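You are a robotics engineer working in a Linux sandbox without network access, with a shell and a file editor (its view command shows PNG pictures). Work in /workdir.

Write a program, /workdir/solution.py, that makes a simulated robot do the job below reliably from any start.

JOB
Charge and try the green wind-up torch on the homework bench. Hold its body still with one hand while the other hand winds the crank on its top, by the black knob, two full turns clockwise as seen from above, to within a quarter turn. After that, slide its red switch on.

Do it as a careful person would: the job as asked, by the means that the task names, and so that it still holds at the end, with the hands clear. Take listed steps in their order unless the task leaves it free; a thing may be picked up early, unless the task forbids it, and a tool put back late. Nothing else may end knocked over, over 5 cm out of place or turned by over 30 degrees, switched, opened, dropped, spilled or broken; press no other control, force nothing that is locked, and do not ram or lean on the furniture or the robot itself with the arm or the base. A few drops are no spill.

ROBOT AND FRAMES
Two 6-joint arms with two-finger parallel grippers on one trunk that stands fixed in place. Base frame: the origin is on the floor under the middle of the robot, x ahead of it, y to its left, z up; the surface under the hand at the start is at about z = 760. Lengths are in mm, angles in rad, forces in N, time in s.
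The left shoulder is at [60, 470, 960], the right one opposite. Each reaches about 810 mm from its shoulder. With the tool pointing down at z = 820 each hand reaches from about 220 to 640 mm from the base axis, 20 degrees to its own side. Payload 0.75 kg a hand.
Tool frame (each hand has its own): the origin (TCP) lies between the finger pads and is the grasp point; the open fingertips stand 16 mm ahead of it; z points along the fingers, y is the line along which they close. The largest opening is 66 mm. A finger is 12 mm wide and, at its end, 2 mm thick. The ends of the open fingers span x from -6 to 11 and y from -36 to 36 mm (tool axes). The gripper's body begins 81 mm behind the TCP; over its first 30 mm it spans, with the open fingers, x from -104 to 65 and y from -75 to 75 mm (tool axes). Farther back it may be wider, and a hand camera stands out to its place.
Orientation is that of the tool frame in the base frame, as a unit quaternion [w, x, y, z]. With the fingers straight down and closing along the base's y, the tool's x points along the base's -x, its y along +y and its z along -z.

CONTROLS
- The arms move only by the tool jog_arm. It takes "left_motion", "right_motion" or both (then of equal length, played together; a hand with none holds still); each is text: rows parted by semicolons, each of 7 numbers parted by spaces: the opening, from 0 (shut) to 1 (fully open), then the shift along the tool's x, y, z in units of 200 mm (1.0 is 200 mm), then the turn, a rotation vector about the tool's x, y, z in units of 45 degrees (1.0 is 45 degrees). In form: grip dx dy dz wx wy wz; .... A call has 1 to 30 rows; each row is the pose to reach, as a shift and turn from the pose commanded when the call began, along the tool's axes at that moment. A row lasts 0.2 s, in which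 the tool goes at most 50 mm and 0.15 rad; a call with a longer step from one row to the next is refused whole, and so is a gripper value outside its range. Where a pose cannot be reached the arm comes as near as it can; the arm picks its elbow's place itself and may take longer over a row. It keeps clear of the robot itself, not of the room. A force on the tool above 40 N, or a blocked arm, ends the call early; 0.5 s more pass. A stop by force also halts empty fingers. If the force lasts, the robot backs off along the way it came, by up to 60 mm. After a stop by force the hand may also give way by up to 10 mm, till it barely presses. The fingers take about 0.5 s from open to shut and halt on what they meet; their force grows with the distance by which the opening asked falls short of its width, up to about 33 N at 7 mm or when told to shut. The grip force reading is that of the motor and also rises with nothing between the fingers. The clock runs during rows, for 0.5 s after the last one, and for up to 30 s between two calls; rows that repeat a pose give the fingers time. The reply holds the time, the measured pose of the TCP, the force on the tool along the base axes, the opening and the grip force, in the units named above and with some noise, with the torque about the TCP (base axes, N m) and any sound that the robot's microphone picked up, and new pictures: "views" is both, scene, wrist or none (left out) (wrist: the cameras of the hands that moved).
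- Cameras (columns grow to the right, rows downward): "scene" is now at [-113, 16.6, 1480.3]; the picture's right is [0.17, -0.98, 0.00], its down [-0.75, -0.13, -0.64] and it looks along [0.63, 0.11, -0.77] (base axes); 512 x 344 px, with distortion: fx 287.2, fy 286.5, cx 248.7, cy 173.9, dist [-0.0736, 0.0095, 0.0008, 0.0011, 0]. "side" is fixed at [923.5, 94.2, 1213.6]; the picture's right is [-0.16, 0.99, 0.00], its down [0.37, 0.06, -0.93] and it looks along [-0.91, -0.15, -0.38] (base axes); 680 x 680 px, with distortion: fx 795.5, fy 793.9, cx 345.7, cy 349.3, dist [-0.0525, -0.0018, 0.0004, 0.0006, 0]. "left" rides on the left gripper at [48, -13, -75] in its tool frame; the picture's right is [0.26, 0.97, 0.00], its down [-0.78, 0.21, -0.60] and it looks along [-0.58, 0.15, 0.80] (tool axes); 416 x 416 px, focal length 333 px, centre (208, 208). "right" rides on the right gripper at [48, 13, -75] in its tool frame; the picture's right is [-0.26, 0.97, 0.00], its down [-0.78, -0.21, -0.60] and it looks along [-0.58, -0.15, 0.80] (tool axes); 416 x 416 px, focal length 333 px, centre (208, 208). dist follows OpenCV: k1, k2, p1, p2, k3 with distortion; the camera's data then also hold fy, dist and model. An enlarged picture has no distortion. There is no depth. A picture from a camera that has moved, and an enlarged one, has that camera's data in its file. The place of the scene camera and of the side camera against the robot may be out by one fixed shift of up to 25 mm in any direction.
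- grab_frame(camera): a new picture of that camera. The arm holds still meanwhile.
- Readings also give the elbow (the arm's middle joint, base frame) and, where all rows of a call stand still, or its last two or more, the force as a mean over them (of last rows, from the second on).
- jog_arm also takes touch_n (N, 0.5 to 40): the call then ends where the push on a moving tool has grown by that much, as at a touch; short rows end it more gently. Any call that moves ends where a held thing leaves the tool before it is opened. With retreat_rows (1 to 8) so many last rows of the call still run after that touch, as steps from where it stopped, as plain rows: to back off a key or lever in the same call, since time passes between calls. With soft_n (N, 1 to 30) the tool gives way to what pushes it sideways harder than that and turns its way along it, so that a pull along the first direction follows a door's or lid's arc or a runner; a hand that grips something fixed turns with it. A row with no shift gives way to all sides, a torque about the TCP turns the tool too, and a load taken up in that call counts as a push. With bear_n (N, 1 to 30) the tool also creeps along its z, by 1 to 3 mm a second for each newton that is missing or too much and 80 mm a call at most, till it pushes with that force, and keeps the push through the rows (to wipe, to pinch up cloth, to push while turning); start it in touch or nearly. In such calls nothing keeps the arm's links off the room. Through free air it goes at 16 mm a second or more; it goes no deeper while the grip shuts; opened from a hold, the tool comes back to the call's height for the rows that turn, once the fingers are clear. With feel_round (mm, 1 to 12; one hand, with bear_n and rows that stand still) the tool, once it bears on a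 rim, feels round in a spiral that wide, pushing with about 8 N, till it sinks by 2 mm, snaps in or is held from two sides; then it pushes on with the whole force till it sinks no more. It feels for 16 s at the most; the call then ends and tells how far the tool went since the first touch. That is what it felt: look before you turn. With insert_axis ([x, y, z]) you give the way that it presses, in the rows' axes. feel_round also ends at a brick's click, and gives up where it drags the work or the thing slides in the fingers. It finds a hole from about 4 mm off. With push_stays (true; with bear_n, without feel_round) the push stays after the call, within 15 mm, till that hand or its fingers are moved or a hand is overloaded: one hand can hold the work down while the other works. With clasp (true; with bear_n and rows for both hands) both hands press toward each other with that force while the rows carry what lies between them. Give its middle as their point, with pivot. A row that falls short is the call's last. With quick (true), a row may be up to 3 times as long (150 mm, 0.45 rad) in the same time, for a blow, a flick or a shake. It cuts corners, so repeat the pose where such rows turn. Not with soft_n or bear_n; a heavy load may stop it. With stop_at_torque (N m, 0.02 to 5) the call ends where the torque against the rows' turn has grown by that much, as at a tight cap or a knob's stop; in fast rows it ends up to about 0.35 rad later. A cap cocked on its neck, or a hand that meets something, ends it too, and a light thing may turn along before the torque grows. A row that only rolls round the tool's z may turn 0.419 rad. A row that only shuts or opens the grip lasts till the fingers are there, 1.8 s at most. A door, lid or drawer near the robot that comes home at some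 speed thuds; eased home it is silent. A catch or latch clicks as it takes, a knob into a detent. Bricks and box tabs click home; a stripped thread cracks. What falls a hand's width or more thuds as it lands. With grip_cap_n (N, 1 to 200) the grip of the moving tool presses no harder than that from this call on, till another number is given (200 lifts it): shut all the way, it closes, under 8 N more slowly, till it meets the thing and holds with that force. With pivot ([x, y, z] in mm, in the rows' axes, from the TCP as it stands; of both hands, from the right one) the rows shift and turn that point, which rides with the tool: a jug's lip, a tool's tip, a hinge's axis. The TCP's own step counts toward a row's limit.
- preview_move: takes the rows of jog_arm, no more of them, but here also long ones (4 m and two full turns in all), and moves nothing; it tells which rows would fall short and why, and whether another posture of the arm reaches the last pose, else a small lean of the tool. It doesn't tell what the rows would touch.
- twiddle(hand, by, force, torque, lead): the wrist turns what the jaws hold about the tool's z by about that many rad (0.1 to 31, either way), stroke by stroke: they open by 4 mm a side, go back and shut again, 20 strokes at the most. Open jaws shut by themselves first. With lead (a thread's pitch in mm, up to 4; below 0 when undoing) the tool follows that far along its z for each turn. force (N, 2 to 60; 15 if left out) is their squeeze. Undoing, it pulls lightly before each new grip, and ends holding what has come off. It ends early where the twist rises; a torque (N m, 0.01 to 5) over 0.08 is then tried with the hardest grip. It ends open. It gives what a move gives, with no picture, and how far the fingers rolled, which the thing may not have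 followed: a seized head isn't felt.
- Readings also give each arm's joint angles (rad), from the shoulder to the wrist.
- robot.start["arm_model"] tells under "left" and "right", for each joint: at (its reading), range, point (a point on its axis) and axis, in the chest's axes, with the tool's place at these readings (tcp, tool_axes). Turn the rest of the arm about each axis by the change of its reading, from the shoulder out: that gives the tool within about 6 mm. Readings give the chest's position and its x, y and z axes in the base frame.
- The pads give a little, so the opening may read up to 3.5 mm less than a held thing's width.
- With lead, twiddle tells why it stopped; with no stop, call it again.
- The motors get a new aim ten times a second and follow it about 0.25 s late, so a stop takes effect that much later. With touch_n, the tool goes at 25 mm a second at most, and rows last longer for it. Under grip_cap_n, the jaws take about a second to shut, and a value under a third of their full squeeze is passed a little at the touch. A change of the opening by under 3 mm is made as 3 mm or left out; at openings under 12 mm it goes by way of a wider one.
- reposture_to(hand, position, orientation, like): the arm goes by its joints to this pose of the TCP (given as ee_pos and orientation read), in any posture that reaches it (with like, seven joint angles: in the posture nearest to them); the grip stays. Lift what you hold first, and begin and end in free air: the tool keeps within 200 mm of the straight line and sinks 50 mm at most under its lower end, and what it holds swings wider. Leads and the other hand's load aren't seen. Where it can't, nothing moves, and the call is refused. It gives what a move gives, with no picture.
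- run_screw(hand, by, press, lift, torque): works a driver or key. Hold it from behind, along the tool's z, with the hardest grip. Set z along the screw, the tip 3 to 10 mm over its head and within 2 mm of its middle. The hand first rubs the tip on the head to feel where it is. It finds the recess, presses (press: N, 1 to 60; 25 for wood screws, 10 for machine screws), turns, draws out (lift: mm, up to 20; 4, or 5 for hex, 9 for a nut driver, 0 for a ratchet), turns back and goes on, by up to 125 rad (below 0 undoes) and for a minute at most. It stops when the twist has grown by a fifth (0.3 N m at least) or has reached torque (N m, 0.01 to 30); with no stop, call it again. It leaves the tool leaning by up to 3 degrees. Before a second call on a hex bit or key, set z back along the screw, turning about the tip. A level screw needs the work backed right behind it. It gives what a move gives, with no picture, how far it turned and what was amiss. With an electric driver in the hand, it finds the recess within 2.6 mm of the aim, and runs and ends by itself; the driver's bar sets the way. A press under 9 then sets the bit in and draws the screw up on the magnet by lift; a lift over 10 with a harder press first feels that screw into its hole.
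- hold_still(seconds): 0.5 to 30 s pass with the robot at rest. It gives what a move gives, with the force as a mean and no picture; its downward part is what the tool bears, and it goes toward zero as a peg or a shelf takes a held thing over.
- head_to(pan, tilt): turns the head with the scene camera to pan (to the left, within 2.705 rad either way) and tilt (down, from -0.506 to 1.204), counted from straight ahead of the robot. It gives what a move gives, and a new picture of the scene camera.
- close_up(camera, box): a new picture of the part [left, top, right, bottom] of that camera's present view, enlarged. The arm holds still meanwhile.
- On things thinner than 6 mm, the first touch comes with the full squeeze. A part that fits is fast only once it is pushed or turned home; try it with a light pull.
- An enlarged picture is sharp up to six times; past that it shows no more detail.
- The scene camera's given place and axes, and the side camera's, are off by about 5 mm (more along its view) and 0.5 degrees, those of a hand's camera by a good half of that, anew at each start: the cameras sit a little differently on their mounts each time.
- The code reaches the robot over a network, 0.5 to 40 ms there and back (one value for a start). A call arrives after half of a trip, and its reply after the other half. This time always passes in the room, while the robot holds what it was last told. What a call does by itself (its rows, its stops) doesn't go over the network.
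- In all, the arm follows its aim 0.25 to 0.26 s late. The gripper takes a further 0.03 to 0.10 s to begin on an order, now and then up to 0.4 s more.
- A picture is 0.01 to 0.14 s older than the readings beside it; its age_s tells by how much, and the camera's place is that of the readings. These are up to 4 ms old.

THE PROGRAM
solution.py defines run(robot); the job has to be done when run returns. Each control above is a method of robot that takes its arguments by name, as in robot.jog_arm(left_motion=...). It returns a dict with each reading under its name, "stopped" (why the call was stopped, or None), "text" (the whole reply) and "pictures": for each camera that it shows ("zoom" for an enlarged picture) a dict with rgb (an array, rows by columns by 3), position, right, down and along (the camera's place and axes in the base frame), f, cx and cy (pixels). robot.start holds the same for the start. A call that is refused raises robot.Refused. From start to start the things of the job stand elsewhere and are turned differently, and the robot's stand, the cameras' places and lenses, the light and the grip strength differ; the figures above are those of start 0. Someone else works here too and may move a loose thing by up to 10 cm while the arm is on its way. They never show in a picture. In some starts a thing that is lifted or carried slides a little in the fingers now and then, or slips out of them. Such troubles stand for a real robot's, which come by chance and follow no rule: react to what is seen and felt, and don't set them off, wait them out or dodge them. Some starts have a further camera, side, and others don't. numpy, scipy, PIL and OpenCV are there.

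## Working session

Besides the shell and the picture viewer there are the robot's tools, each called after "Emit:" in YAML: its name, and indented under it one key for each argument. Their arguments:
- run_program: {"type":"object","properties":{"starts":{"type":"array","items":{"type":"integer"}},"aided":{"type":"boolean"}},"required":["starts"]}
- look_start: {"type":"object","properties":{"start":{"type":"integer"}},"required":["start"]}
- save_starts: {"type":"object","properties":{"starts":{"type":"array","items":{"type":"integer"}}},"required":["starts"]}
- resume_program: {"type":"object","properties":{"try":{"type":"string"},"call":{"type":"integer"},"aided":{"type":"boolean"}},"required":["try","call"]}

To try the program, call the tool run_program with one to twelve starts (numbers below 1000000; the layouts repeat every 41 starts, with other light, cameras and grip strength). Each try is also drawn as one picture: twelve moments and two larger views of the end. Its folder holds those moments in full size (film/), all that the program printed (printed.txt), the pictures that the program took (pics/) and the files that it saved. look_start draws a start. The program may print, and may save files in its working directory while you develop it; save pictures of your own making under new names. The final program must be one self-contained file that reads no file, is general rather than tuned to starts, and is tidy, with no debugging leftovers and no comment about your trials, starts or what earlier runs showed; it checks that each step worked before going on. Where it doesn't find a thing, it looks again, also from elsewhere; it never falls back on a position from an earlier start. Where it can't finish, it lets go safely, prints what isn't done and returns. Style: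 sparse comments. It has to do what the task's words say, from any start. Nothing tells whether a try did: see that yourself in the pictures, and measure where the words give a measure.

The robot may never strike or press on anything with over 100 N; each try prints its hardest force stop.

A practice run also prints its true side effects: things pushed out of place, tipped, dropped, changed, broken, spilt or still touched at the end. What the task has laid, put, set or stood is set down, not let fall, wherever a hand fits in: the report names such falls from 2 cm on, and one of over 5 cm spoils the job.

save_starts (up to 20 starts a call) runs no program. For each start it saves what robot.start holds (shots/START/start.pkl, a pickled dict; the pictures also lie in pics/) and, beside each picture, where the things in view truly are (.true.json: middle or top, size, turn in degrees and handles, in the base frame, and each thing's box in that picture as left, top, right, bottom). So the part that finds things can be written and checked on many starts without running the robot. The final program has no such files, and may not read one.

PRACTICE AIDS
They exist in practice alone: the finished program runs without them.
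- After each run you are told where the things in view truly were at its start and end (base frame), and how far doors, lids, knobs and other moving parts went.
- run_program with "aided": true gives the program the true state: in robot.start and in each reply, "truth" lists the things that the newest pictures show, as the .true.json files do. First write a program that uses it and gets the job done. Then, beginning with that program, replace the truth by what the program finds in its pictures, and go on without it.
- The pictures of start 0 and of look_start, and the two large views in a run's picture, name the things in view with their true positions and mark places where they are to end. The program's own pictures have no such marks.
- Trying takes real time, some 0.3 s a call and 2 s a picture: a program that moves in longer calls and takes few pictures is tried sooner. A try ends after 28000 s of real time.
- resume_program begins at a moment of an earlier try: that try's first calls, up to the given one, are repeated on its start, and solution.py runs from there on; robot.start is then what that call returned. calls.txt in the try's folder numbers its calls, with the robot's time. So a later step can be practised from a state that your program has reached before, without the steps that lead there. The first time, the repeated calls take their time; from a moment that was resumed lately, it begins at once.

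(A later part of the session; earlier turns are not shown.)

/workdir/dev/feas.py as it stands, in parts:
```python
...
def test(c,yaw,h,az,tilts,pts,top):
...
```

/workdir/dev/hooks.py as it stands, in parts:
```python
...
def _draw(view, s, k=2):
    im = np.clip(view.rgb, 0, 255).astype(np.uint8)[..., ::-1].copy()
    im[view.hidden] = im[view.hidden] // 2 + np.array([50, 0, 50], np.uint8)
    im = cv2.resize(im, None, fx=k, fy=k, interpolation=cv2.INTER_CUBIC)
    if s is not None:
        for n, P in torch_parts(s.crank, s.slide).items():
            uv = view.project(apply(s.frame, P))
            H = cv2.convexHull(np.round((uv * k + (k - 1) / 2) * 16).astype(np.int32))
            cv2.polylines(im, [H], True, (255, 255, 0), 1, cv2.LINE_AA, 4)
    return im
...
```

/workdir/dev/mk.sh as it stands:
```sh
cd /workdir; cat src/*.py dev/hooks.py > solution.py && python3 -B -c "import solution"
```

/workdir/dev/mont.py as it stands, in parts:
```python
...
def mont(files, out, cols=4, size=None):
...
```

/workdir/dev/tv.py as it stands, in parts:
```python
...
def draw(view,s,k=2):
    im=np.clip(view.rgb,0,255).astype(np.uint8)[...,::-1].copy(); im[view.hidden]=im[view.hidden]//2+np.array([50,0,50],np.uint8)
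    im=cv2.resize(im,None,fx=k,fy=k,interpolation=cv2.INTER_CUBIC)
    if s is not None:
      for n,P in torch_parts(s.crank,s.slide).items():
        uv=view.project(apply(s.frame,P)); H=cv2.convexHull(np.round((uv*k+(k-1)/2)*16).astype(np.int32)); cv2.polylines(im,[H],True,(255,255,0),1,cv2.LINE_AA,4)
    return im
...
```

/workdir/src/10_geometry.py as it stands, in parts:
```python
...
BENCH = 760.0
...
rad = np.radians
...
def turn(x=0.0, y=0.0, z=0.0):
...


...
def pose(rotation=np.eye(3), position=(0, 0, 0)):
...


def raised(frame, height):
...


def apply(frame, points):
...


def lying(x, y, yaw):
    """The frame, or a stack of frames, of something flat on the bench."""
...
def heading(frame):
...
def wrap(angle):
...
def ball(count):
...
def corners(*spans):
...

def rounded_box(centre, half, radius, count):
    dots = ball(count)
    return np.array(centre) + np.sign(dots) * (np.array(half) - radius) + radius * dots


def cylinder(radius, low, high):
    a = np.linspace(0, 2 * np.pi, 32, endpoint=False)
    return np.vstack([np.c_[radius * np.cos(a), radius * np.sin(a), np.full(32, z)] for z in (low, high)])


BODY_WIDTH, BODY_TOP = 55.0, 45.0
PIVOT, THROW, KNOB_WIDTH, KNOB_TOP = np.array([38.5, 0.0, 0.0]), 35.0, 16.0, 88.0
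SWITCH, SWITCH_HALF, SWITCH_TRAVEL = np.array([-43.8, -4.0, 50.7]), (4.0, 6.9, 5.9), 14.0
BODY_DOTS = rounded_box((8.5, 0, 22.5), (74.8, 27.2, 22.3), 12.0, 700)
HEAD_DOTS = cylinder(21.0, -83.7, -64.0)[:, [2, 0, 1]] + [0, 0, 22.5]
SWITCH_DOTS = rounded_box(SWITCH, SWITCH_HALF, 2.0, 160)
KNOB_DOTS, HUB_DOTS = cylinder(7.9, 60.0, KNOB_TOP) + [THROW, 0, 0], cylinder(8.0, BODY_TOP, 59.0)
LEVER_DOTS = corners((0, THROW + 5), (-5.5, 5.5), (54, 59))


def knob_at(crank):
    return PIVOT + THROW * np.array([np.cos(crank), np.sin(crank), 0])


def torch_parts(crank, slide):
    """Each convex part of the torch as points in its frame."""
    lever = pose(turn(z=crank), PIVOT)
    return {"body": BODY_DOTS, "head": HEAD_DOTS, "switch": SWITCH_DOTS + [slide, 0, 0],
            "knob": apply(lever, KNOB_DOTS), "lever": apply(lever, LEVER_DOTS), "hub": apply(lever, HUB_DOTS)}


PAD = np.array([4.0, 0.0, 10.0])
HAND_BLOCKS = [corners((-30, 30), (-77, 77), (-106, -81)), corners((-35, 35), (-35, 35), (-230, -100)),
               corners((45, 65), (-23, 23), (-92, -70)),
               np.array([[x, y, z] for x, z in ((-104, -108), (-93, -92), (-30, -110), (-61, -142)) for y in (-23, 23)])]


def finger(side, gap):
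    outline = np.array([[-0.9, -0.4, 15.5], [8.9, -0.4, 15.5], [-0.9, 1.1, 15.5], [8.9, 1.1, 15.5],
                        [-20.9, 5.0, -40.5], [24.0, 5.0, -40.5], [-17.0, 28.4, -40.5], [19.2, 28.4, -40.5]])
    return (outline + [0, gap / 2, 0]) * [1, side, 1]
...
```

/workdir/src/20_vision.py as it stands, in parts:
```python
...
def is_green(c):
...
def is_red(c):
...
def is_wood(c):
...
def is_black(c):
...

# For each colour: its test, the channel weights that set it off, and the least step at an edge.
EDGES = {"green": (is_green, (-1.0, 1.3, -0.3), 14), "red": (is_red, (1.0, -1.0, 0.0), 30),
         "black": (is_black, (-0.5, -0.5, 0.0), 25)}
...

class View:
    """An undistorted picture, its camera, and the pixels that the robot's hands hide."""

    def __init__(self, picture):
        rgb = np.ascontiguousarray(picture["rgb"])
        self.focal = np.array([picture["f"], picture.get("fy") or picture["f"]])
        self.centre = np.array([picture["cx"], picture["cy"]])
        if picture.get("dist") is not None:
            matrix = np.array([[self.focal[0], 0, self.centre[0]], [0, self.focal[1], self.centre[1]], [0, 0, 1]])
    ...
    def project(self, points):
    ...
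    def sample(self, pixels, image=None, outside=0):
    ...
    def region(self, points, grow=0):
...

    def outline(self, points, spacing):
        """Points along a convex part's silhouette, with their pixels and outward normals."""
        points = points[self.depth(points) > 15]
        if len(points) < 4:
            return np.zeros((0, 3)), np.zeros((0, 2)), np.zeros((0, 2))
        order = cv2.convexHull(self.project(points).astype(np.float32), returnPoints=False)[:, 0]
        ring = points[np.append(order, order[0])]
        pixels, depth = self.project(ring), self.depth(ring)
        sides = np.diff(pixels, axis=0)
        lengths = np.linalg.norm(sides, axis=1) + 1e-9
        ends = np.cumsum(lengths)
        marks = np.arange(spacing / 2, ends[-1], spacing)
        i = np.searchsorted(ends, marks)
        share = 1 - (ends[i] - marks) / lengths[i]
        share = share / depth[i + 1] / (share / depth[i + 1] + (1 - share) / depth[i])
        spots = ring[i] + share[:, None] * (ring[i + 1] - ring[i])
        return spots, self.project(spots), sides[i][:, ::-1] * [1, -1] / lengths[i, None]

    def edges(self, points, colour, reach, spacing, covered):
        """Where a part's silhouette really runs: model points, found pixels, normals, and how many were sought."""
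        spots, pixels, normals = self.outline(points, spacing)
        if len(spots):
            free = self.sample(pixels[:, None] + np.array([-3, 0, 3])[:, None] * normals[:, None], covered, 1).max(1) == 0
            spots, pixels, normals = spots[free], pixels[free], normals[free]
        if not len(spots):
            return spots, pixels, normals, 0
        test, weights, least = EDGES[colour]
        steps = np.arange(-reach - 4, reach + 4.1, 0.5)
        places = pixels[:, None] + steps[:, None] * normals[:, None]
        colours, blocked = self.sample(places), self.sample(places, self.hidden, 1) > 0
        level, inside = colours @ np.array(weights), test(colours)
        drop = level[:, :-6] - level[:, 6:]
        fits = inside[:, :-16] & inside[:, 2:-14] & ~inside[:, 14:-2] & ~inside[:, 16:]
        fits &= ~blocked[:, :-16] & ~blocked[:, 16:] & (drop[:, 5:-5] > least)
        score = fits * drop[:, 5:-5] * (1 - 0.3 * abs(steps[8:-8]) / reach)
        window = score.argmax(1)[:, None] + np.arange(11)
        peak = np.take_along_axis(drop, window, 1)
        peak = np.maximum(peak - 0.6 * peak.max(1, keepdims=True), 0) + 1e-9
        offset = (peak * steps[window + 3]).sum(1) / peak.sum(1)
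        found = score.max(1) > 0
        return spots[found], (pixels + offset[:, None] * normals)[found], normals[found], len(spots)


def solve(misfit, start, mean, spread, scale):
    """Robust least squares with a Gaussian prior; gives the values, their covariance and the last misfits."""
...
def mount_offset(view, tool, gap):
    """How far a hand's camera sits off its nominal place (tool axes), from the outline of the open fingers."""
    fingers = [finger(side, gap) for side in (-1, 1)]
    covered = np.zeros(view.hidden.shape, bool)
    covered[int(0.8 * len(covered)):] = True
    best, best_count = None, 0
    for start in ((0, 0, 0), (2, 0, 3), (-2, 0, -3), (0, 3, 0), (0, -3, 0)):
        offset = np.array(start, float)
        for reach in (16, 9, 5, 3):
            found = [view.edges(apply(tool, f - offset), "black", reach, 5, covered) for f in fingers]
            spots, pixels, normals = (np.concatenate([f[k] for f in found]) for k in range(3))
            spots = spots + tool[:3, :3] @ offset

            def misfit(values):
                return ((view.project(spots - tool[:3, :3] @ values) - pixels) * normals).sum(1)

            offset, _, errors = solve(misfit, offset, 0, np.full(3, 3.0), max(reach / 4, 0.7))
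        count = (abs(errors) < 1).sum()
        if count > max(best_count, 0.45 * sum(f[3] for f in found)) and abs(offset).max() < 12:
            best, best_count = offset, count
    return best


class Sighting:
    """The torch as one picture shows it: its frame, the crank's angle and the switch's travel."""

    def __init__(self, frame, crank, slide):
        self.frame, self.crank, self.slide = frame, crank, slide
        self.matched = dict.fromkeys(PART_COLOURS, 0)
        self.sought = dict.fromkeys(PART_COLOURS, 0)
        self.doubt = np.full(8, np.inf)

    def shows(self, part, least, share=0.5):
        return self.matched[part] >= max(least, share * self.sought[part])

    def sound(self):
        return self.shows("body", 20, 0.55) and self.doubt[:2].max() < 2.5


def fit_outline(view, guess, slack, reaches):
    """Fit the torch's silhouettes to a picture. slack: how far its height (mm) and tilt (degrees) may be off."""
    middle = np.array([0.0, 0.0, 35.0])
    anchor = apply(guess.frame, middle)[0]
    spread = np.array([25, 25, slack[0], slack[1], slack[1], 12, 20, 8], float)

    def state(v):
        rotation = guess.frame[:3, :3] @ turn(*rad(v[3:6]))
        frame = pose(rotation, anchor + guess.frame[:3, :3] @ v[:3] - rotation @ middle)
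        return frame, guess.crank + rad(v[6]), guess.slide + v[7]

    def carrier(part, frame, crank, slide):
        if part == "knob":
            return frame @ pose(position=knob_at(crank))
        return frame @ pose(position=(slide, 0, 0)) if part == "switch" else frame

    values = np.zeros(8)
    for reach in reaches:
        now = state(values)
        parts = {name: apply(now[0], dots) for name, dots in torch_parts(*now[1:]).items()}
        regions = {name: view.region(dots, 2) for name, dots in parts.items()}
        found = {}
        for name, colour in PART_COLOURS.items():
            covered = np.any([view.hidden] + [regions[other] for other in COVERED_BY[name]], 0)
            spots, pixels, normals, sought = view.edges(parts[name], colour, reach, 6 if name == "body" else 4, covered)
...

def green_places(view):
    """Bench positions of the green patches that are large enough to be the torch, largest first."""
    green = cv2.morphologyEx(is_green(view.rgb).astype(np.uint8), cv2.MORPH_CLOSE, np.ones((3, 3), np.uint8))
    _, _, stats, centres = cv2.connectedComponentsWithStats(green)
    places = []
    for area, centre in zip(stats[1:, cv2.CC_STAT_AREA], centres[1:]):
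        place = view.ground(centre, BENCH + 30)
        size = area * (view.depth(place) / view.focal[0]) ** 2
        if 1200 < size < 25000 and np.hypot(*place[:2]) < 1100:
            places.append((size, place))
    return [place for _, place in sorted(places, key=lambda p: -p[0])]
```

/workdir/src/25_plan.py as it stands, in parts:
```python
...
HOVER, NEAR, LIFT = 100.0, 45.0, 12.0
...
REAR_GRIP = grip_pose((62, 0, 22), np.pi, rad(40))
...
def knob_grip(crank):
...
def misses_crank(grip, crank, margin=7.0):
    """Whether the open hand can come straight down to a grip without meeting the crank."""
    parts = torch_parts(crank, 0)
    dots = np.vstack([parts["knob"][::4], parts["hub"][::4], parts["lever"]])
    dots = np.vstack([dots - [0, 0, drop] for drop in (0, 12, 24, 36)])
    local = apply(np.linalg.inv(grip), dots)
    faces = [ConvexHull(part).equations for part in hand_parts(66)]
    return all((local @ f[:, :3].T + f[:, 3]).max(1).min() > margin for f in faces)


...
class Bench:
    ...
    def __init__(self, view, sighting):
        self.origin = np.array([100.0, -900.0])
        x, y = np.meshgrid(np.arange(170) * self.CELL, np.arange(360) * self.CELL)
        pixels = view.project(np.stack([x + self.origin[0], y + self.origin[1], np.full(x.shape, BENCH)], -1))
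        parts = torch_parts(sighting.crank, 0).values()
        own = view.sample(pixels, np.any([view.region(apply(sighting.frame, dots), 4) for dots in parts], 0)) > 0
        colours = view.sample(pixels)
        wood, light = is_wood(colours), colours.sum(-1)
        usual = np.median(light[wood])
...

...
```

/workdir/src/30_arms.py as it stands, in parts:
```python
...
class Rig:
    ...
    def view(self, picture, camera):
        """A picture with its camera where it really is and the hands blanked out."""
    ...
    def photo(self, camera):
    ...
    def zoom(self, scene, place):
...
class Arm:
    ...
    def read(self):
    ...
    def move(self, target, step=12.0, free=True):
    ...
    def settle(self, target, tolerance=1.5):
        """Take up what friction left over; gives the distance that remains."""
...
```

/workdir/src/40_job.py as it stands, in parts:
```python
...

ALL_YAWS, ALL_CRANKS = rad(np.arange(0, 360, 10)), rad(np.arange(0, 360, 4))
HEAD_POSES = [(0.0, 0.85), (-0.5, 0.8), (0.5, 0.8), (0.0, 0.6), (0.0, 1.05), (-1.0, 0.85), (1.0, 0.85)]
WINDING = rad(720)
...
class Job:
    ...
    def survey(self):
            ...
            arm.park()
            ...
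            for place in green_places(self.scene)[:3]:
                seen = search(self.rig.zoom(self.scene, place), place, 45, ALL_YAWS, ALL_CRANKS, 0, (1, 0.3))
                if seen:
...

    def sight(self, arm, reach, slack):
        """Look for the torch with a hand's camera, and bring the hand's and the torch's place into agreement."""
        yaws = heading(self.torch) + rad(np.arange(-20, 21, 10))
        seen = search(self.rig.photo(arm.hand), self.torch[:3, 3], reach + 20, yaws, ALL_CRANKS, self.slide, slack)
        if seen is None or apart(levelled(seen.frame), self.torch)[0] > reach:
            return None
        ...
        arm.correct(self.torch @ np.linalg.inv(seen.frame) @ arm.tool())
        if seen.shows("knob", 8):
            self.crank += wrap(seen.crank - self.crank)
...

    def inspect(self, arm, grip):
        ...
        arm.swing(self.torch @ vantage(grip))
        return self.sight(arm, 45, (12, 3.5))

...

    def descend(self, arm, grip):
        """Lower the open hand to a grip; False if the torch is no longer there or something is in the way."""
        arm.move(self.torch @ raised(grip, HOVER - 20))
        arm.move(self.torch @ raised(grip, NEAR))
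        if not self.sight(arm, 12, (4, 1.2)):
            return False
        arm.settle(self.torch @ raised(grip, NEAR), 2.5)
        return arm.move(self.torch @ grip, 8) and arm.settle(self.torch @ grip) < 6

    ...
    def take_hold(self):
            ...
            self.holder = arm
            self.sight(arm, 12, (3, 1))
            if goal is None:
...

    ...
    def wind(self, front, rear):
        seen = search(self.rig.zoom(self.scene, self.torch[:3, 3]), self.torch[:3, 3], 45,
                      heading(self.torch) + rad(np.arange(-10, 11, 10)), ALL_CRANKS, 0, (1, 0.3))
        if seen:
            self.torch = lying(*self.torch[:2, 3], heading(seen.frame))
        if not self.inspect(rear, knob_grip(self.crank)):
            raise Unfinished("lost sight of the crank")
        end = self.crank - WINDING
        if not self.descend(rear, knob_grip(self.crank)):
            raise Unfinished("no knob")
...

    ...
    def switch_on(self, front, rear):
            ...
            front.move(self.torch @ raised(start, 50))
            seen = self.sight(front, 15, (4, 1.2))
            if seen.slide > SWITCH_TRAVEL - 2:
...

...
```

View /workdir/dev/m.png

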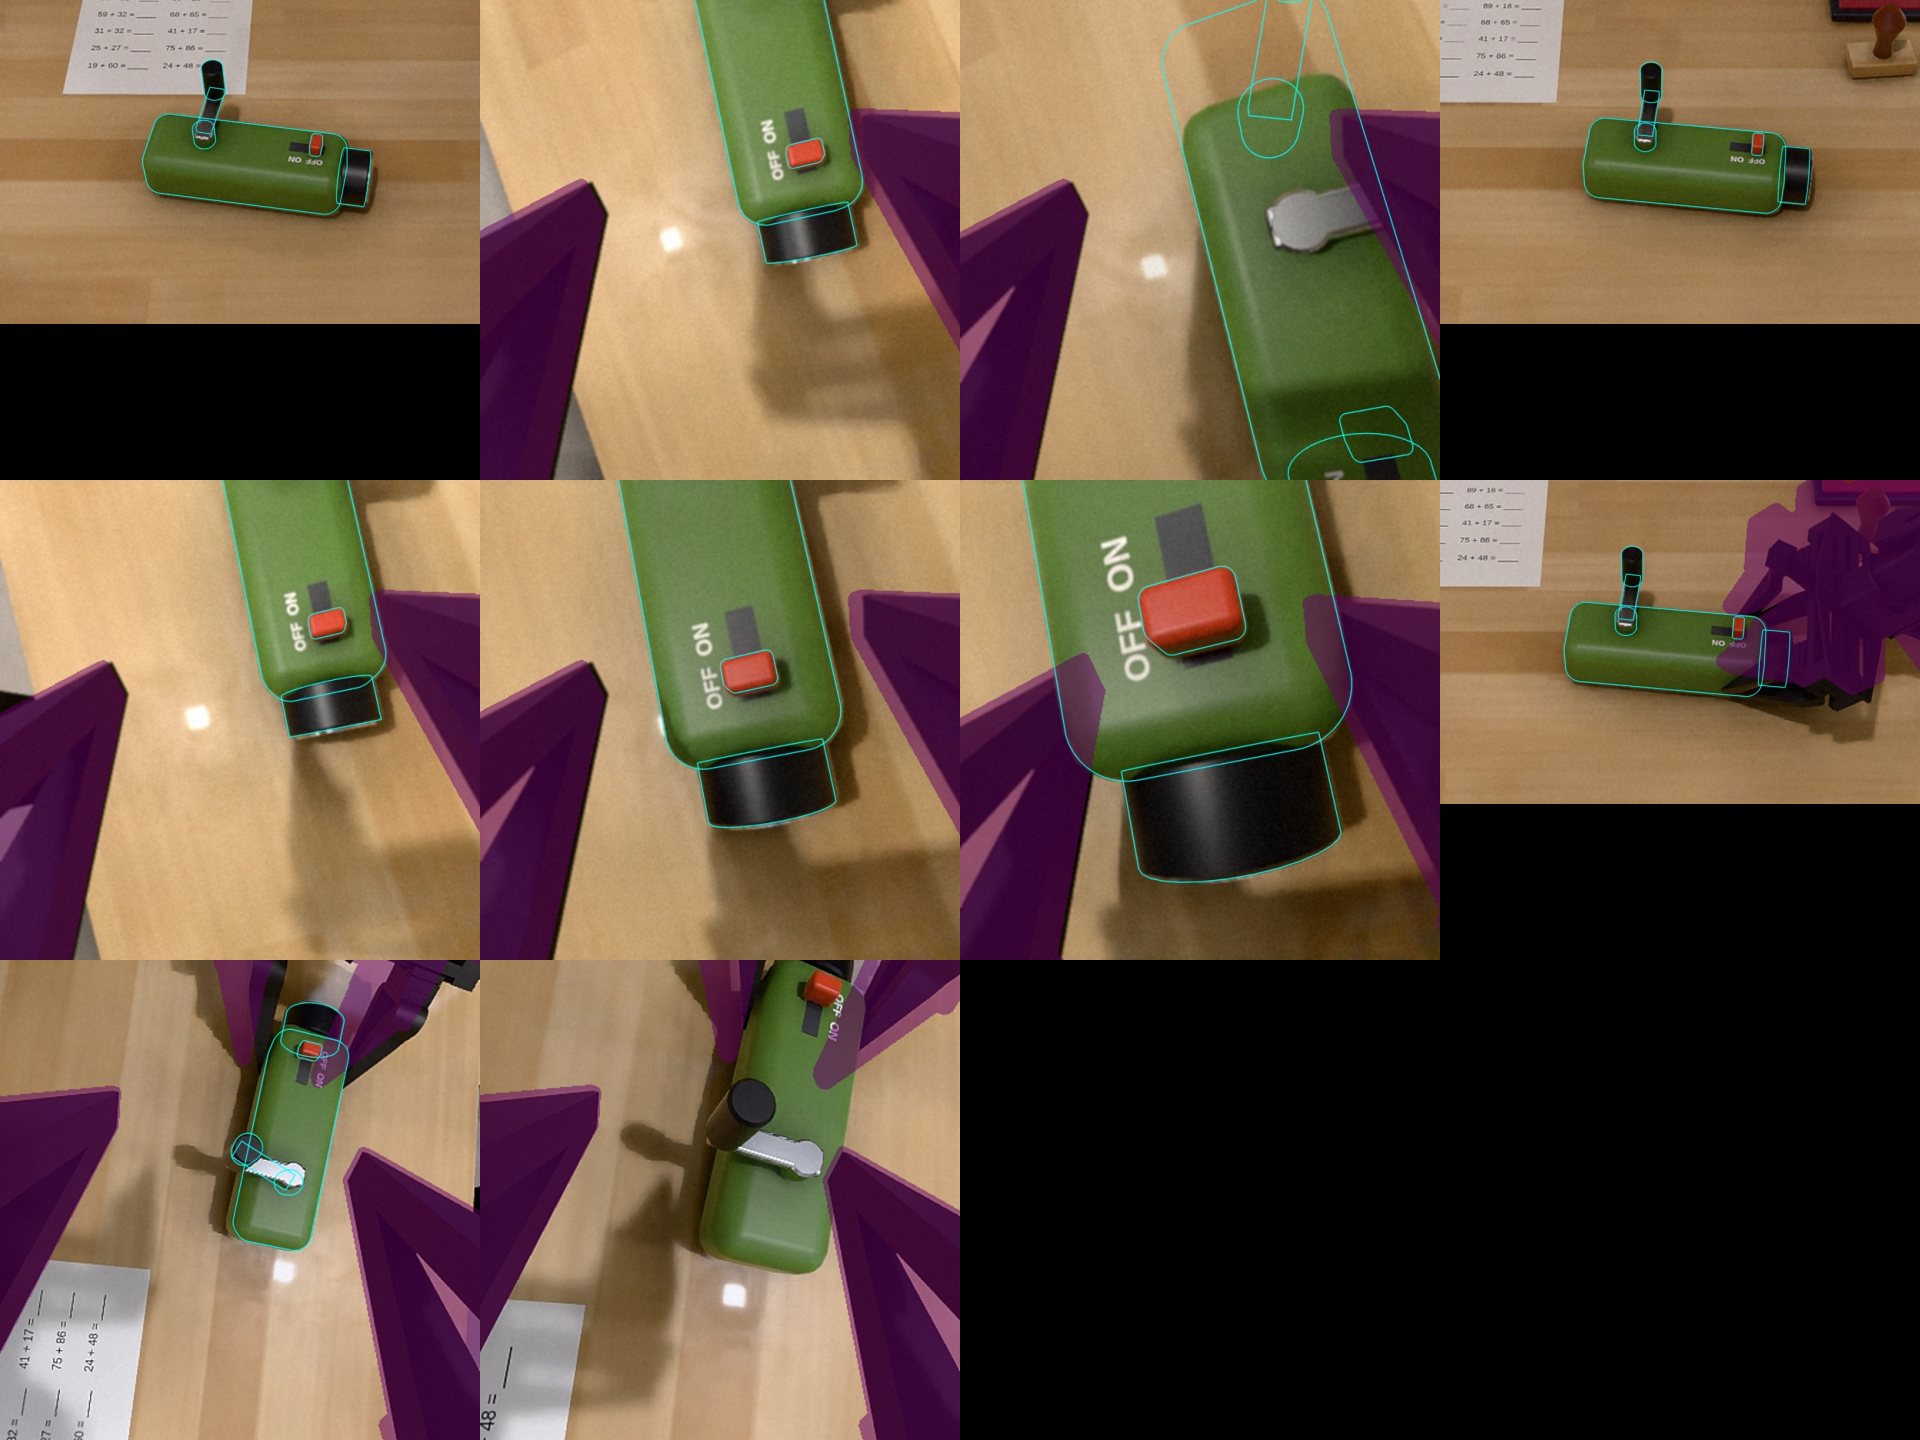

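```bash
cd /workdir && python3 - <<'E'
p='src/10_geometry.py'; s=open(p).read()
a=s.index('def rounded_box'); b=s.index('PAD = ')
s=s[:a]+'''def rounded_box(centre, half, radius, count):
    """Surface points, each with its normal."""
    normals = ball(count)
    return np.stack([centre + np.sign(normals) * (np.array(half) - radius) + radius * normals, normals])


def cylinder(radius, low, high, rounding):
    normals = ball(600)
    outward = normals * [1, 1, 0] / np.linalg.norm(normals[:, :2], axis=1, keepdims=True)
    heights = np.where(normals[:, 2:] > 0, high - rounding, low + rounding)
    return np.stack([outward * (radius - rounding) + heights * [0, 0, 1] + rounding * normals, normals])


def moved(frame, shape):
    return np.stack([apply(frame, shape[0]), shape[1] @ frame[:3, :3].T])


BODY_WIDTH, BODY_TOP = 55.0, 45.0
PIVOT, THROW, KNOB_WIDTH, KNOB_TOP = np.array([38.5, 0.0, 0.0]), 35.0, 16.0, 88.0
SWITCH, SWITCH_HALF, SWITCH_TRAVEL = np.array([-43.8, -4.0, 50.7]), (4.1, 7.0, 5.9), 14.0
SHAPES = {"body": rounded_box((8.5, 0, 22.5), (75, 27.5, 22.5), 12.0, 1500),
          "head": moved(pose(turn(y=np.pi / 2), (0, 0, 22.5)), cylinder(21.3, -83.7, -64.0, 1.0)),
          "switch": rounded_box(SWITCH, SWITCH_HALF, 2.0, 300),
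          "knob": moved(pose(position=(THROW, 0, 0)), cylinder(KNOB_WIDTH / 2, 60.0, KNOB_TOP, 1.0)),
          "lever": rounded_box((16, 0, 57), (22, 5.5, 2), 0.5, 60),
          "hub": cylinder(8.0, 55.0, 59.0, 0.5)}


def knob_at(crank):
    return PIVOT + THROW * np.array([np.cos(crank), np.sin(crank), 0])


def part_frame(name, crank, slide):
    if name in ("knob", "lever", "hub"):
        return pose(turn(z=crank), PIVOT)
    return pose(position=(slide * (name == "switch"), 0, 0))


def torch_parts(frame, crank, slide):
    return {name: moved(frame @ part_frame(name, crank, slide), shape) for name, shape in SHAPES.items()}


'''+s[b:]
open(p,'w').write(s)

p='src/20_vision.py'; s=open(p).read()
a=s.index('# For each colour'); b=s.index('class View')
s=s[:a]+'''def is_grey(c):
    return (c.max(-1) - c.min(-1) < 10 + 0.2 * c.max(-1)) & ~is_green(c)


def is_dull(c):
    return is_black(c) | is_grey(c) & (c.max(-1) < 140)


# For each colour: its test, the channel weights that set it off, and the least step at an edge.
GREEN, RED = (is_green, (-1.0, 1.3, -0.3), 16), (is_red, (1.0, -1.0, 0.0), 30)
BLACK, METAL = (is_dull, (-0.6, -0.6, 0.9), 18), (is_grey, (-0.3, -0.7, 1.0), 16)
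# For each part: its colour, and the parts that may lie in front of it.
LOOKS = {"body": (GREEN, ("head", "switch", "knob", "lever", "hub")), "switch": (RED, ("knob", "lever", "hub")),
         "head": (BLACK, ("body", "switch", "knob")), "knob": (BLACK, ()),
         "lever": (METAL, ("knob", "hub")), "hub": (METAL, ("knob", "lever"))}


'''+s[b:]
s=s.replace('''    def outline(self, points, spacing):''','''    def facing(self, shape):
        """A glossy part's points without those seen at a grazing angle, where it mirrors the bench."""
        sight = self.camera[:3, 3] - shape[0]
        return shape[0][(sight * shape[1]).sum(1) > 0.3 * np.linalg.norm(sight, axis=1)]

    def outline(self, points, spacing):''')
s=s.replace("test, weights, least = EDGES[colour]","test, weights, least = colour")
s=s.replace('''        fits = inside[:, :-16] & inside[:, 2:-14] & ~inside[:, 14:-2] & ~inside[:, 16:]
        fits &= ~blocked[:, :-16] & ~blocked[:, 16:] & (drop[:, 5:-5] > least)
''','''        beyond = ~inside[:, 14:-2] & ~inside[:, 16:] | (level[:, 2:-14] - level[:, 14:-2] > 1.6 * least)
        fits = inside[:, :-16] & inside[:, 2:-14] & beyond & (drop[:, 5:-5] > least)
        fits &= ~blocked[:, :-16] & ~blocked[:, 16:]
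''')
s=s.replace('''"black", reach, 5, covered)''','''FINGER, reach, 5, covered)''')
s=s.replace('''# For each part: its colour''','''FINGER = (is_black, (-0.5, -0.5, 0.0), 25)
# For each part: its colour''')
a=s.index('class Sighting'); b=s.index('def green_places')
s=s[:a]+'''class Sighting:
    """The torch as one picture shows it: its frame, the crank's angle and the switch's travel."""

    def __init__(self, frame, crank, slide):
        self.frame, self.crank, self.slide = frame, crank, slide
        self.matched, self.sought = dict.fromkeys(LOOKS, 0), dict.fromkeys(LOOKS, 0)
        self.doubt = np.full(8, np.inf)

    def shows(self, part, least, share):
        return self.matched[part] >= max(least, share * self.sought[part])

    def shows_crank(self):
        return self.matched["knob"] + self.matched["lever"] >= 10 and self.doubt[6] < 5

    def sound(self):
        switch_fits = self.sought["switch"] < 12 or self.shows("switch", 0, 0.3)
        return self.shows("body", 20, 0.55) and switch_fits and self.doubt[:2].max() < 3


def fit_outline(view, guess, slack, reaches):
    """Fit the torch's silhouettes to a picture.

    slack: how far the guess may be off in height (mm), tilt and crank angle (degrees) and switch travel (mm).
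    """
    middle = np.array([0.0, 0.0, 35.0])
    anchor = apply(guess.frame, middle)[0]
    spread = np.array([25, 25, slack[0], slack[1], slack[1], 12, min(slack[2], 20), slack[3]], float)

    def state(v):
        rotation = guess.frame[:3, :3] @ turn(*rad(v[3:6]))
        frame = pose(rotation, anchor + guess.frame[:3, :3] @ v[:3] - rotation @ middle)
        return frame, guess.crank + rad(v[6]), guess.slide + v[7]

    def place(name, frame, crank, slide):
        return frame @ part_frame(name, crank, slide)

    values = np.zeros(8)
    for reach in reaches:
        now = state(values)
        parts, found = torch_parts(*now), {}
        regions = {name: view.region(shape[0], 2) for name, shape in parts.items()}
        for name, (colour, covers) in LOOKS.items():
            covered = np.any([view.hidden] + [regions[other] for other in covers], 0)
            spots, *edges = view.edges(view.facing(parts[name]), colour, reach, 6 if name == "body" else 4, covered)
            found[name] = apply(np.linalg.inv(place(name, *now)), spots), *edges

        def misfit(v):
            trial = state(v)
            return np.concatenate([((view.project(apply(place(name, *trial), spots)) - pixels) * normals).sum(1)
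                                   for name, (spots, pixels, normals, _) in found.items()])

        values, covariance, errors = solve(misfit, values, 0, spread, max(reach / 4, 0.8))
    result = Sighting(*state(values))
    result.doubt = np.sqrt(np.diag(covariance))
    for name, part_errors in zip(found, np.split(errors, np.cumsum([len(f[0]) for f in found.values()]))):
        result.matched[name], result.sought[name] = int((abs(part_errors) < 1.8).sum()), found[name][3]
    return result


def rough_frames(view, near, reach, yaws, slide):
    """The likeliest flat poses of the torch near a place, by matching its silhouette in a plan view."""
    cell, height, half = 2.5, BENCH + 35, 56
    more = int(reach / cell)
    seen = ~view.hidden * 1.0
    green, black, red = (test(view.rgb) * seen for test in (is_green, is_black, is_red))
    evidence = {"body": green - 0.8 * (seen - green) + 0.5 * black, "switch": 4 * red - green, "head": 0.6 * black - green}
    axis = np.arange(-half - more, half + more + 1) * cell
    grid = np.stack(np.broadcast_arrays(near[0] + axis[None], near[1] + axis[:, None], height), -1)
    plans = {name: view.sample(view.project(grid), image) for name, image in evidence.items()}
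    eye, results = view.camera[:3, 3], []
    for yaw in yaws:
        parts, shapes = torch_parts(lying(near[0], near[1], yaw), 0, slide), {}
        for name in evidence:
            rays = parts[name][0] - eye
            plan = (eye + rays * (height - eye[2]) / np.minimum(rays[:, 2:], -10))[:, :2] - near[:2]
            hull = cv2.convexHull(np.round(plan / cell + half).astype(np.int32))
            shapes[name] = cv2.fillConvexPoly(np.zeros((2 * half + 1,) * 2, np.float32), hull, 1)
        shapes["head"] *= 1 - shapes["body"]
        shapes["body"] *= 1 - shapes["switch"]
        score = sum(cv2.matchTemplate(plans[name], shapes[name], cv2.TM_CCORR) for name in evidence)
        _, value, _, (i, j) = cv2.minMaxLoc(score)
        results.append((value, lying(near[0] + (i - more) * cell, near[1] + (j - more) * cell, yaw)))
    return [frame for _, frame in sorted(results, key=lambda r: -r[0])]


def rough_crank(view, frame):
    """The angle at which the picture best shows a bare lever and a black knob."""
    angles = rad(np.arange(0, 360, 4))
    lever = corners(np.linspace(11, 27, 6), (-2.5, 0, 2.5), (59,))
    knob = corners(THROW + np.array([-4, 0, 4]), (-4, 0, 4), (76, 82, 88))
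    coloured = is_green(view.rgb) | is_wood(view.rgb)
    bare = np.where(view.hidden, 0.5, ~coloured)
    black = np.where(view.hidden, 0.5, 0.5 * is_dull(view.rgb) + 0.5 * ~coloured)
    frames = np.array([frame @ pose(turn(z=a), PIVOT) for a in angles])
    score = sum(view.sample(view.project(apply(frames, dots)), image, 0.5).mean(1)
                for dots, image in ((lever, bare), (knob, black)))
    offsets = wrap(angles - angles[score.argmax()])
    return angles[score.argmax()] + offsets[(score >= score.max() - 0.03) & (abs(offsets) < 0.4)].mean()


def rough_slide(view, frame):
    """The travel at which the picture best shows the red switch."""
    travels = np.arange(-3, SWITCH_TRAVEL + 3.1, 0.5)
    top = SWITCH + corners((-3, -1, 1, 3), (-4, 0, 4), (SWITCH_HALF[2],))
    score = view.sample(view.project(apply(frame, top + travels[:, None, None] * [1, 0, 0])), is_red(view.rgb)).mean(1)
    return travels[score >= score.max() - 0.05].mean()


def search(view, guess, reach, yaws, slack):
    """Find the torch around a guess; None if no pose there matches the picture."""
    first = rough_frames(view, guess.frame[:3, 3], reach, heading(guess.frame) + yaws, guess.slide)
    starts = [first[0]] + [f for f in first if abs(wrap(heading(f) - heading(first[0]))) > 2][:1]
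    best = None
    for start in starts:
        frame = rough_frames(view, start[:3, 3], 20, heading(start) + rad(np.arange(-8, 9, 4)), guess.slide)[0]
        seen = Sighting(frame, guess.crank, guess.slide)
        for reaches in ((14, 8, 5), (8, 5, 3, 3)):
            crank = rough_crank(view, seen.frame) if slack[2] > 30 else guess.crank
            slide = rough_slide(view, seen.frame) if slack[3] > 3 else guess.slide
            seen = fit_outline(view, Sighting(seen.frame, crank, slide), slack, reaches)
        if seen.sound() and (best is None or sum(seen.matched.values()) > sum(best.matched.values())):
            best = seen
    return best


'''+s[b:]
open(p,'w').write(s)

p='src/25_plan.py'; s=open(p).read()
s=s.replace('''    parts = torch_parts(crank, 0)
    dots = np.vstack([parts["knob"][::4], parts["hub"][::4], parts["lever"]])
''','''    parts = torch_parts(np.eye(4), crank, 0)
    dots = np.vstack([parts["knob"][0, ::10], parts["hub"][0, ::20], parts["lever"][0]])
''')
s=s.replace('''        parts = torch_parts(sighting.crank, 0).values()
        own = view.sample(pixels, np.any([view.region(apply(sighting.frame, dots), 4) for dots in parts], 0)) > 0
''','''        parts = torch_parts(sighting.frame, sighting.crank, 0).values()
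        own = view.sample(pixels, np.any([view.region(shape[0], 4) for shape in parts], 0)) > 0
''')
open(p,'w').write(s)

for p in ('dev/tv.py','dev/hooks.py'):
    s=open(p).read()
    s=s.replace("for n,P in torch_parts(s.crank,s.slide).items():","for n,P in torch_parts(s.frame,s.crank,s.slide).items():").replace("uv=view.project(apply(s.frame,P));","uv=view.project(view.facing(P));")
    s=s.replace("for n, P in torch_parts(s.crank, s.slide).items():","for n, P in torch_parts(s.frame, s.crank, s.slide).items():").replace("uv = view.project(apply(s.frame, P))","uv = view.project(view.facing(P))")
    open(p,'w').write(s)
E
cat > dev/tv3.py <<'E'
import sys; sys.path.insert(0,'/workdir/dev')
from tv import *
ims=[]
for run,ks in (('009_start1',(0,1,5)),('010_start1',range(10))):
    L=pickle.load(open(f'runs/{run}/log.pkl','rb'))
    for k in ks:
        d,a=L[k]; v=View.__new__(View); v.__dict__=d; v.rgb=v.rgb.astype(np.float32)
        g=Sighting(lying(*a[0][:2],a[2][len(a[2])//2]),rad(-90),0); sl=a[5]
        if k==9: sl=(15,5)
        s=search(v,g,a[1]+10,a[2]-a[2][len(a[2])//2],(*sl,360,.7)); ims.append(draw(v,s,2))
        print(run,k,*( (s.frame[:3,3],'yaw %.1f'%np.degrees(heading(s.frame)),'tilt',np.degrees(s.frame[:2,2]),'crank %.1f slide %.1f'%(np.degrees(wrap(s.crank)),s.slide),list(s.matched.values()),list(s.sought.values()),s.doubt) if s else [None]))
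mont([ims[i] for i in (0,2,7,8,9,10,11,12)],'dev/m.png',4,500)
E
python3 dev/tv3.py
```

```text
009_start1 0 [420.56  64.61 764.22] yaw 81.7 tilt [-0.2  -0.33] crank -90.3 slide 0.1 [61, 15, 17, 21, 8, 0] [70, 15, 22, 26, 8, 0] [0.24 0.64 0.83 0.29 0.28 0.28 0.64 0.35]
009_start1 1 [443.2   62.25 769.64] yaw 81.6 tilt [-0.82 -4.23] crank -96.8 slide 0.1 [69, 17, 29, 4, 8, 0] [69, 22, 31, 10, 11, 0] [0.17 0.06 0.4  0.48 0.52 0.09 0.83 0.34]
009_start1 5 [452.29 149.03 755.  ] yaw 76.5 tilt [-0.13 -2.72] crank -90.2 slide 0.3 [72, 13, 18, 21, 9, 0] [73, 15, 22, 25, 10, 0] [0.3  0.12 0.37 0.22 0.71 0.21 1.52 0.47]
010_start1 0 [419.84  64.51 765.01] yaw 81.6 tilt [-0.23 -0.34] crank -90.5 slide 0.0 [70, 16, 18, 21, 9, 0] [75, 16, 24, 28, 9, 0] [0.23 0.61 0.8  0.28 0.28 0.27 0.6  0.33]
010_start1 1 [444.17  61.47 770.56] yaw 81.2 tilt [-0.72 -3.78] crank 0.0 slide -0.0 [52, 23, 31, 0, 0, 0] [52, 24, 34, 0, 0, 0] [ 0.12  0.08  0.48  0.5   0.75  0.12 20.    0.39]
010_start1 2 None
010_start1 3 [426.52 -30.97 765.05] yaw 83.7 tilt [-0.2  -0.11] crank -90.2 slide 0.0 [70, 16, 16, 25, 8, 0] [76, 16, 24, 28, 8, 0] [0.2  0.64 0.81 0.29 0.29 0.29 0.59 0.33]
010_start1 4 [455.69 -32.69 765.88] yaw 82.7 tilt [-1.59  0.17] crank 0.0 slide -0.3 [50, 24, 30, 0, 0, 0] [50, 24, 34, 0, 0, 0] [ 0.14  0.08  0.52  0.49  0.8   0.13 20.    0.36]
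010_start1 5 [456.78 -31.18 763.94] yaw 82.5 tilt [-0.84 -1.31] crank 0.0 slide 0.4 [81, 34, 32, 0, 0, 0] [81, 35, 49, 0, 0, 0] [ 0.1   0.07  0.24  0.25  0.4   0.1  20.    0.26]
010_start1 6 [458.02 -30.95 766.01] yaw 82.1 tilt [-1.26 -2.78] crank 0.0 slide -0.1 [49, 53, 37, 0, 0, 0] [50, 67, 82, 0, 0, 0] [ 0.09  0.12  0.21  0.15  0.33  0.18 20.    0.23]
010_start1 7 [428.84 -27.72 762.38] yaw 83.6 tilt [-0.16 -0.19] crank -92.1 slide -0.9 [64, 5, 0, 25, 8, 0] [71, 8, 6, 28, 8, 0] [0.24 0.7  0.88 0.29 0.28 0.34 0.59 0.36]
010_start1 8 [438.9  -26.22 748.98] yaw 82.0 tilt [ 0.21 -1.66] crank -91.1 slide -0.3 [56, 11, 11, 19, 8, 0] [57, 11, 13, 21, 8, 0] [0.22 0.25 0.77 0.29 0.6  0.23 1.58 0.4 ]
010_start1 9 None
```

View /workdir/dev/m.png

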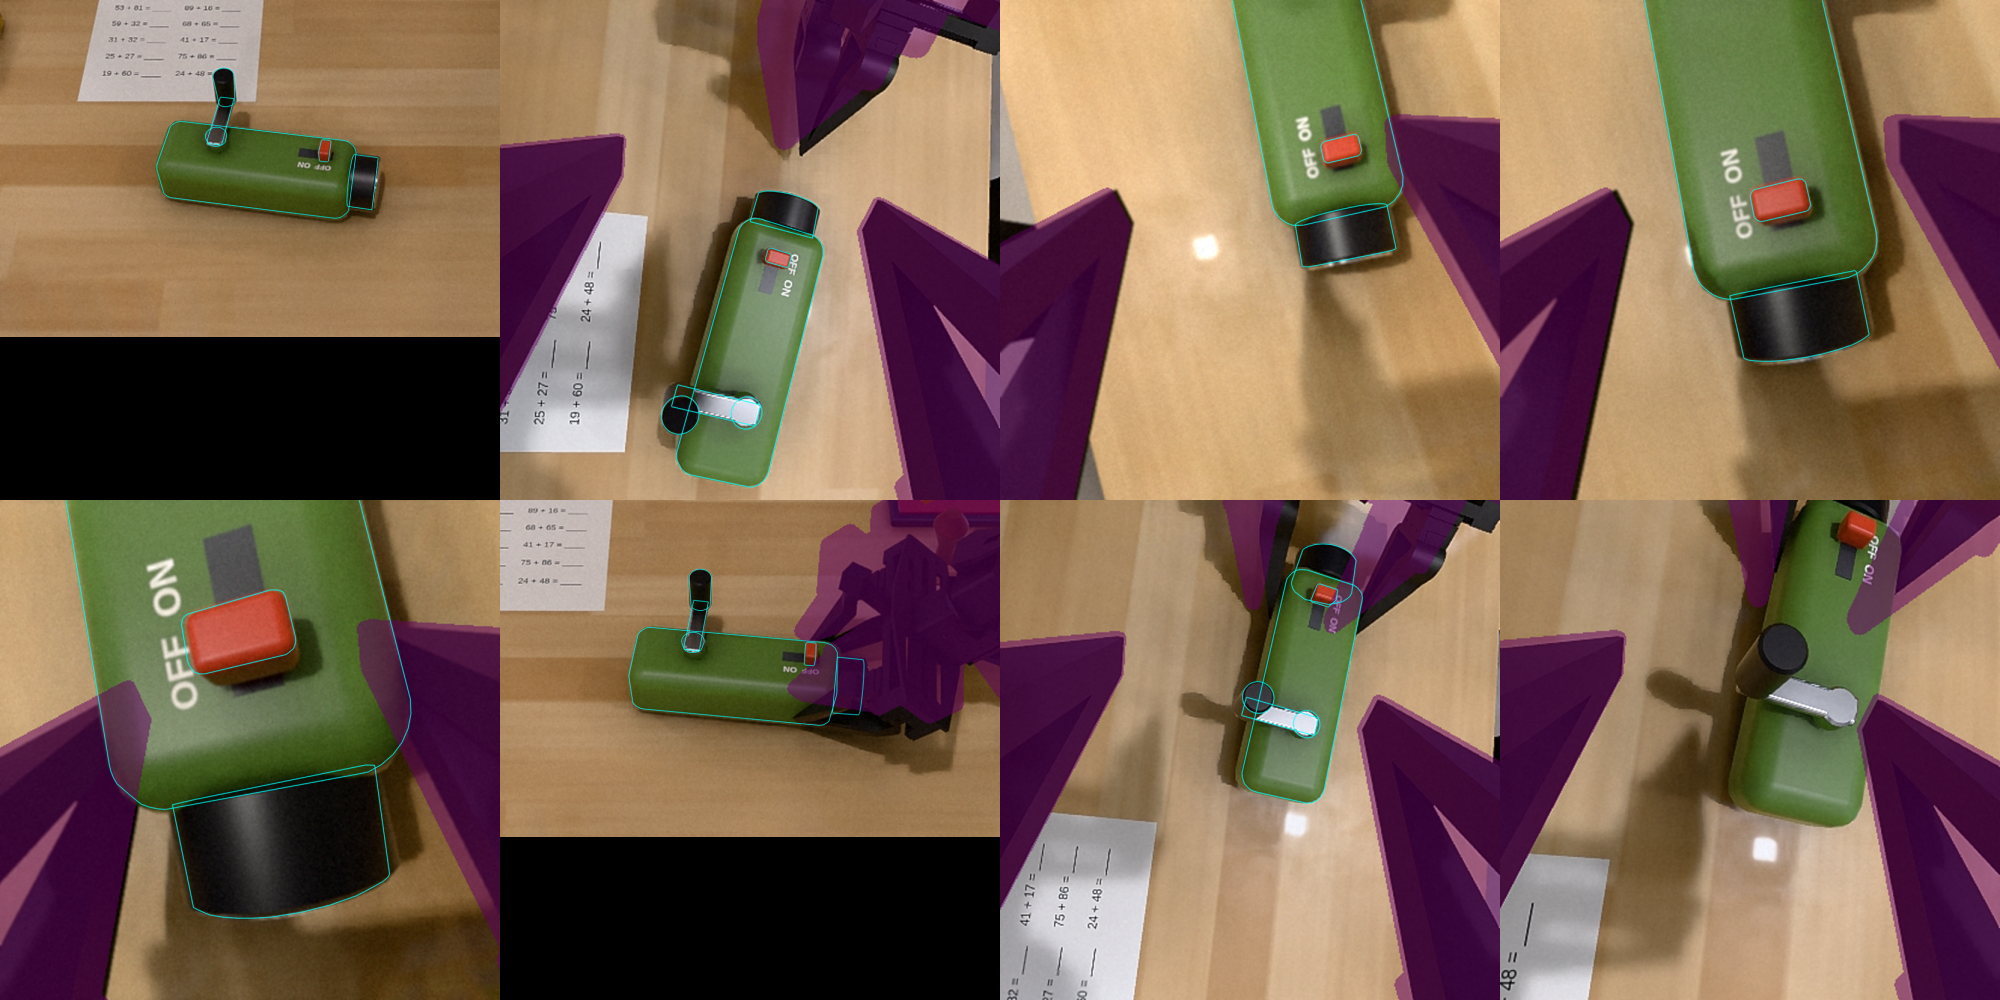

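```bash
cd /workdir && python3 - <<'E'
p='src/20_vision.py'; s=open(p).read()
s=s.replace('''        """A glossy part's points without those seen at a grazing angle, where it mirrors the bench."""
        sight = self.camera[:3, 3] - shape[0]
        return shape[0][(sight * shape[1]).sum(1) > 0.3 * np.linalg.norm(sight, axis=1)]
''','''        """A glossy part's points without the sides seen at a grazing angle, which mirror the bench."""
        points, normals = shape
        sight = self.camera[:3, 3] - points
        return points[(normals[:, 2] > 0) | ((sight * normals).sum(1) > 0.25 * np.linalg.norm(sight, axis=1))]
''')
s=s.replace('''
         "lever": (METAL, ("knob", "hub")), "hub": (METAL, ("knob", "lever"))}''',''' "lever": (METAL, ("knob", "hub"))}''')
open(p,'w').write(s)
p='src/10_geometry.py'; s=open(p).read()
s=s.replace("(75, 27.5, 22.5)","(74.9, 27.3, 22.4)").replace("cylinder(21.3,","cylinder(21.1,").replace("(4.1, 7.0, 5.9)","(4.0, 6.9, 5.9)")
open(p,'w').write(s)

p='src/40_job.py'; s=open(p).read()
s=s.replace('''ALL_YAWS, ALL_CRANKS = rad(np.arange(0, 360, 10)), rad(np.arange(0, 360, 4))
''','''ANY_YAW, SAME_YAW = rad(np.arange(0, 360, 10)), rad(np.arange(-20, 21, 10))
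''')
s=s.replace("search(self.rig.zoom(self.scene, place), place, 45, ALL_YAWS, ALL_CRANKS, 0, (1, 0.3))","search(self.rig.zoom(self.scene, place), Sighting(lying(*place[:2], 0), 0, 0), 45, ANY_YAW, (1, 0.3, 360, 8))")
s=s.replace('''        yaws = heading(self.torch) + rad(np.arange(-20, 21, 10))
        seen = search(self.rig.photo(arm.hand), self.torch[:3, 3], reach + 20, yaws, ALL_CRANKS, self.slide, slack)
''','''        seen = search(self.rig.photo(arm.hand), Sighting(self.torch, self.crank, self.slide), reach + 20, SAME_YAW, slack)
''')
s=s.replace('if seen.shows("knob", 8):','if seen.shows_crank():')
s=s.replace("self.sight(arm, 45, (12, 3.5))","self.sight(arm, 45, (8, 3, 4, 0.5))")
s=s.replace('''        arm.move(self.torch @ raised(grip, HOVER - 20))
        arm.move(self.torch @ raised(grip, NEAR))
        if not self.sight(arm, 12, (4, 1.2)):
            return False
        arm.settle(self.torch @ raised(grip, NEAR), 2.5)
''','''        for height in heights:
            arm.move(self.torch @ raised(grip, height))
            if not self.sight(arm, 12, (3, 1, 4, 0.5)):
                return False
        arm.settle(self.torch @ raised(grip, heights[-1]), 2.5)
''')
s=s.replace("def descend(self, arm, grip):","def descend(self, arm, grip, heights=(80, 38)):")
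s=s.replace("self.sight(arm, 12, (3, 1))","self.sight(arm, 12, (3, 1, 4, 0.5))")
s=s.replace('''self.torch[:3, 3]), self.torch[:3, 3], 45,
                      heading(self.torch) + rad(np.arange(-10, 11, 10)), ALL_CRANKS, 0, (1, 0.3))''','''self.torch[:3, 3]), Sighting(self.torch, self.crank, 0), 45,
                      SAME_YAW, (1, 0.3, 360, 0.5))''')
s=s.replace("if not self.inspect(rear, knob_grip(self.crank)):","if not self.inspect(rear, raised(REAR_GRIP, 20)):")
s=s.replace("if not self.descend(rear, knob_grip(self.crank)):","if not self.descend(rear, knob_grip(self.crank), (32,)):")
s=s.replace("self.sight(front, 15, (4, 1.2))","self.sight(front, 15, (3, 1, 4, 8))")
open(p,'w').write(s)
E
python3 dev/tv3.py; sh dev/mk.sh
```

```text
009_start1 0 [420.96  65.03 763.37] yaw 81.4 tilt [-0.22 -0.26] crank -90.6 slide -0.2 [67, 15, 17, 22, 8] [70, 15, 23, 26, 8] [0.22 0.58 0.75 0.28 0.27 0.26 0.56 0.34]
009_start1 1 [443.02  61.28 765.16] yaw 81.4 tilt [ 0.02 -2.94] crank -90.7 slide 0.0 [71, 15, 30, 8, 11] [71, 22, 33, 10, 11] [0.16 0.07 0.37 0.46 0.54 0.09 0.67 0.34]
009_start1 5 [452.06 149.03 753.4 ] yaw 76.5 tilt [-0.15 -2.92] crank -88.8 slide 0.4 [70, 13, 20, 21, 10] [74, 16, 23, 25, 10] [0.28 0.14 0.4  0.21 0.61 0.2  1.4  0.41]
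010_start1 0 [420.43  64.85 763.91] yaw 81.4 tilt [-0.21 -0.26] crank -90.7 slide -0.2 [76, 16, 19, 23, 10] [76, 16, 25, 28, 10] [0.2  0.54 0.7  0.27 0.27 0.24 0.51 0.33]
010_start1 1 [444.55  61.82 765.72] yaw 81.0 tilt [-0.83 -4.39] crank 0.0 slide 0.6 [52, 15, 34, 0, 0] [53, 23, 35, 0, 0] [ 0.13  0.08  0.51  0.49  0.65  0.11 20.    0.36]
010_start1 2 None
010_start1 3 [426.71 -30.89 764.47] yaw 83.7 tilt [-0.25 -0.24] crank -89.9 slide -0.0 [73, 16, 16, 24, 8] [76, 16, 26, 28, 8] [0.17 0.59 0.74 0.28 0.28 0.27 0.5  0.33]
010_start1 4 [455.91 -32.72 761.07] yaw 82.7 tilt [-1.26  1.  ] crank 0.0 slide 0.8 [51, 21, 28, 0, 0] [51, 24, 34, 0, 0] [ 0.16  0.08  0.5   0.47  0.73  0.12 20.    0.47]
010_start1 5 [455.97 -32.95 758.98] yaw 82.3 tilt [-0.05  0.96] crank 0.0 slide 1.1 [79, 28, 44, 0, 0] [83, 34, 50, 0, 0] [ 0.1   0.06  0.23  0.23  0.33  0.09 20.    0.22]
010_start1 6 [456.67 -33.42 760.17] yaw 82.5 tilt [-0.29  0.56] crank 0.0 slide 0.7 [42, 46, 42, 0, 0] [50, 65, 84, 0, 0] [ 0.07  0.09  0.18  0.12  0.27  0.14 20.    0.2 ]
010_start1 7 [429.08 -28.37 761.69] yaw 83.6 tilt [-0.14 -0.13] crank -90.9 slide -0.5 [62, 9, 0, 24, 9] [70, 9, 7, 28, 9] [0.24 0.7  0.87 0.28 0.28 0.33 0.58 0.36]
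010_start1 8 [438.55 -27.38 746.74] yaw 82.4 tilt [ 0.38 -0.68] crank -93.0 slide -0.6 [50, 11, 14, 19, 8] [59, 11, 14, 21, 8] [0.22 0.26 0.79 0.33 0.64 0.24 1.73 0.42]
010_start1 9 None
```

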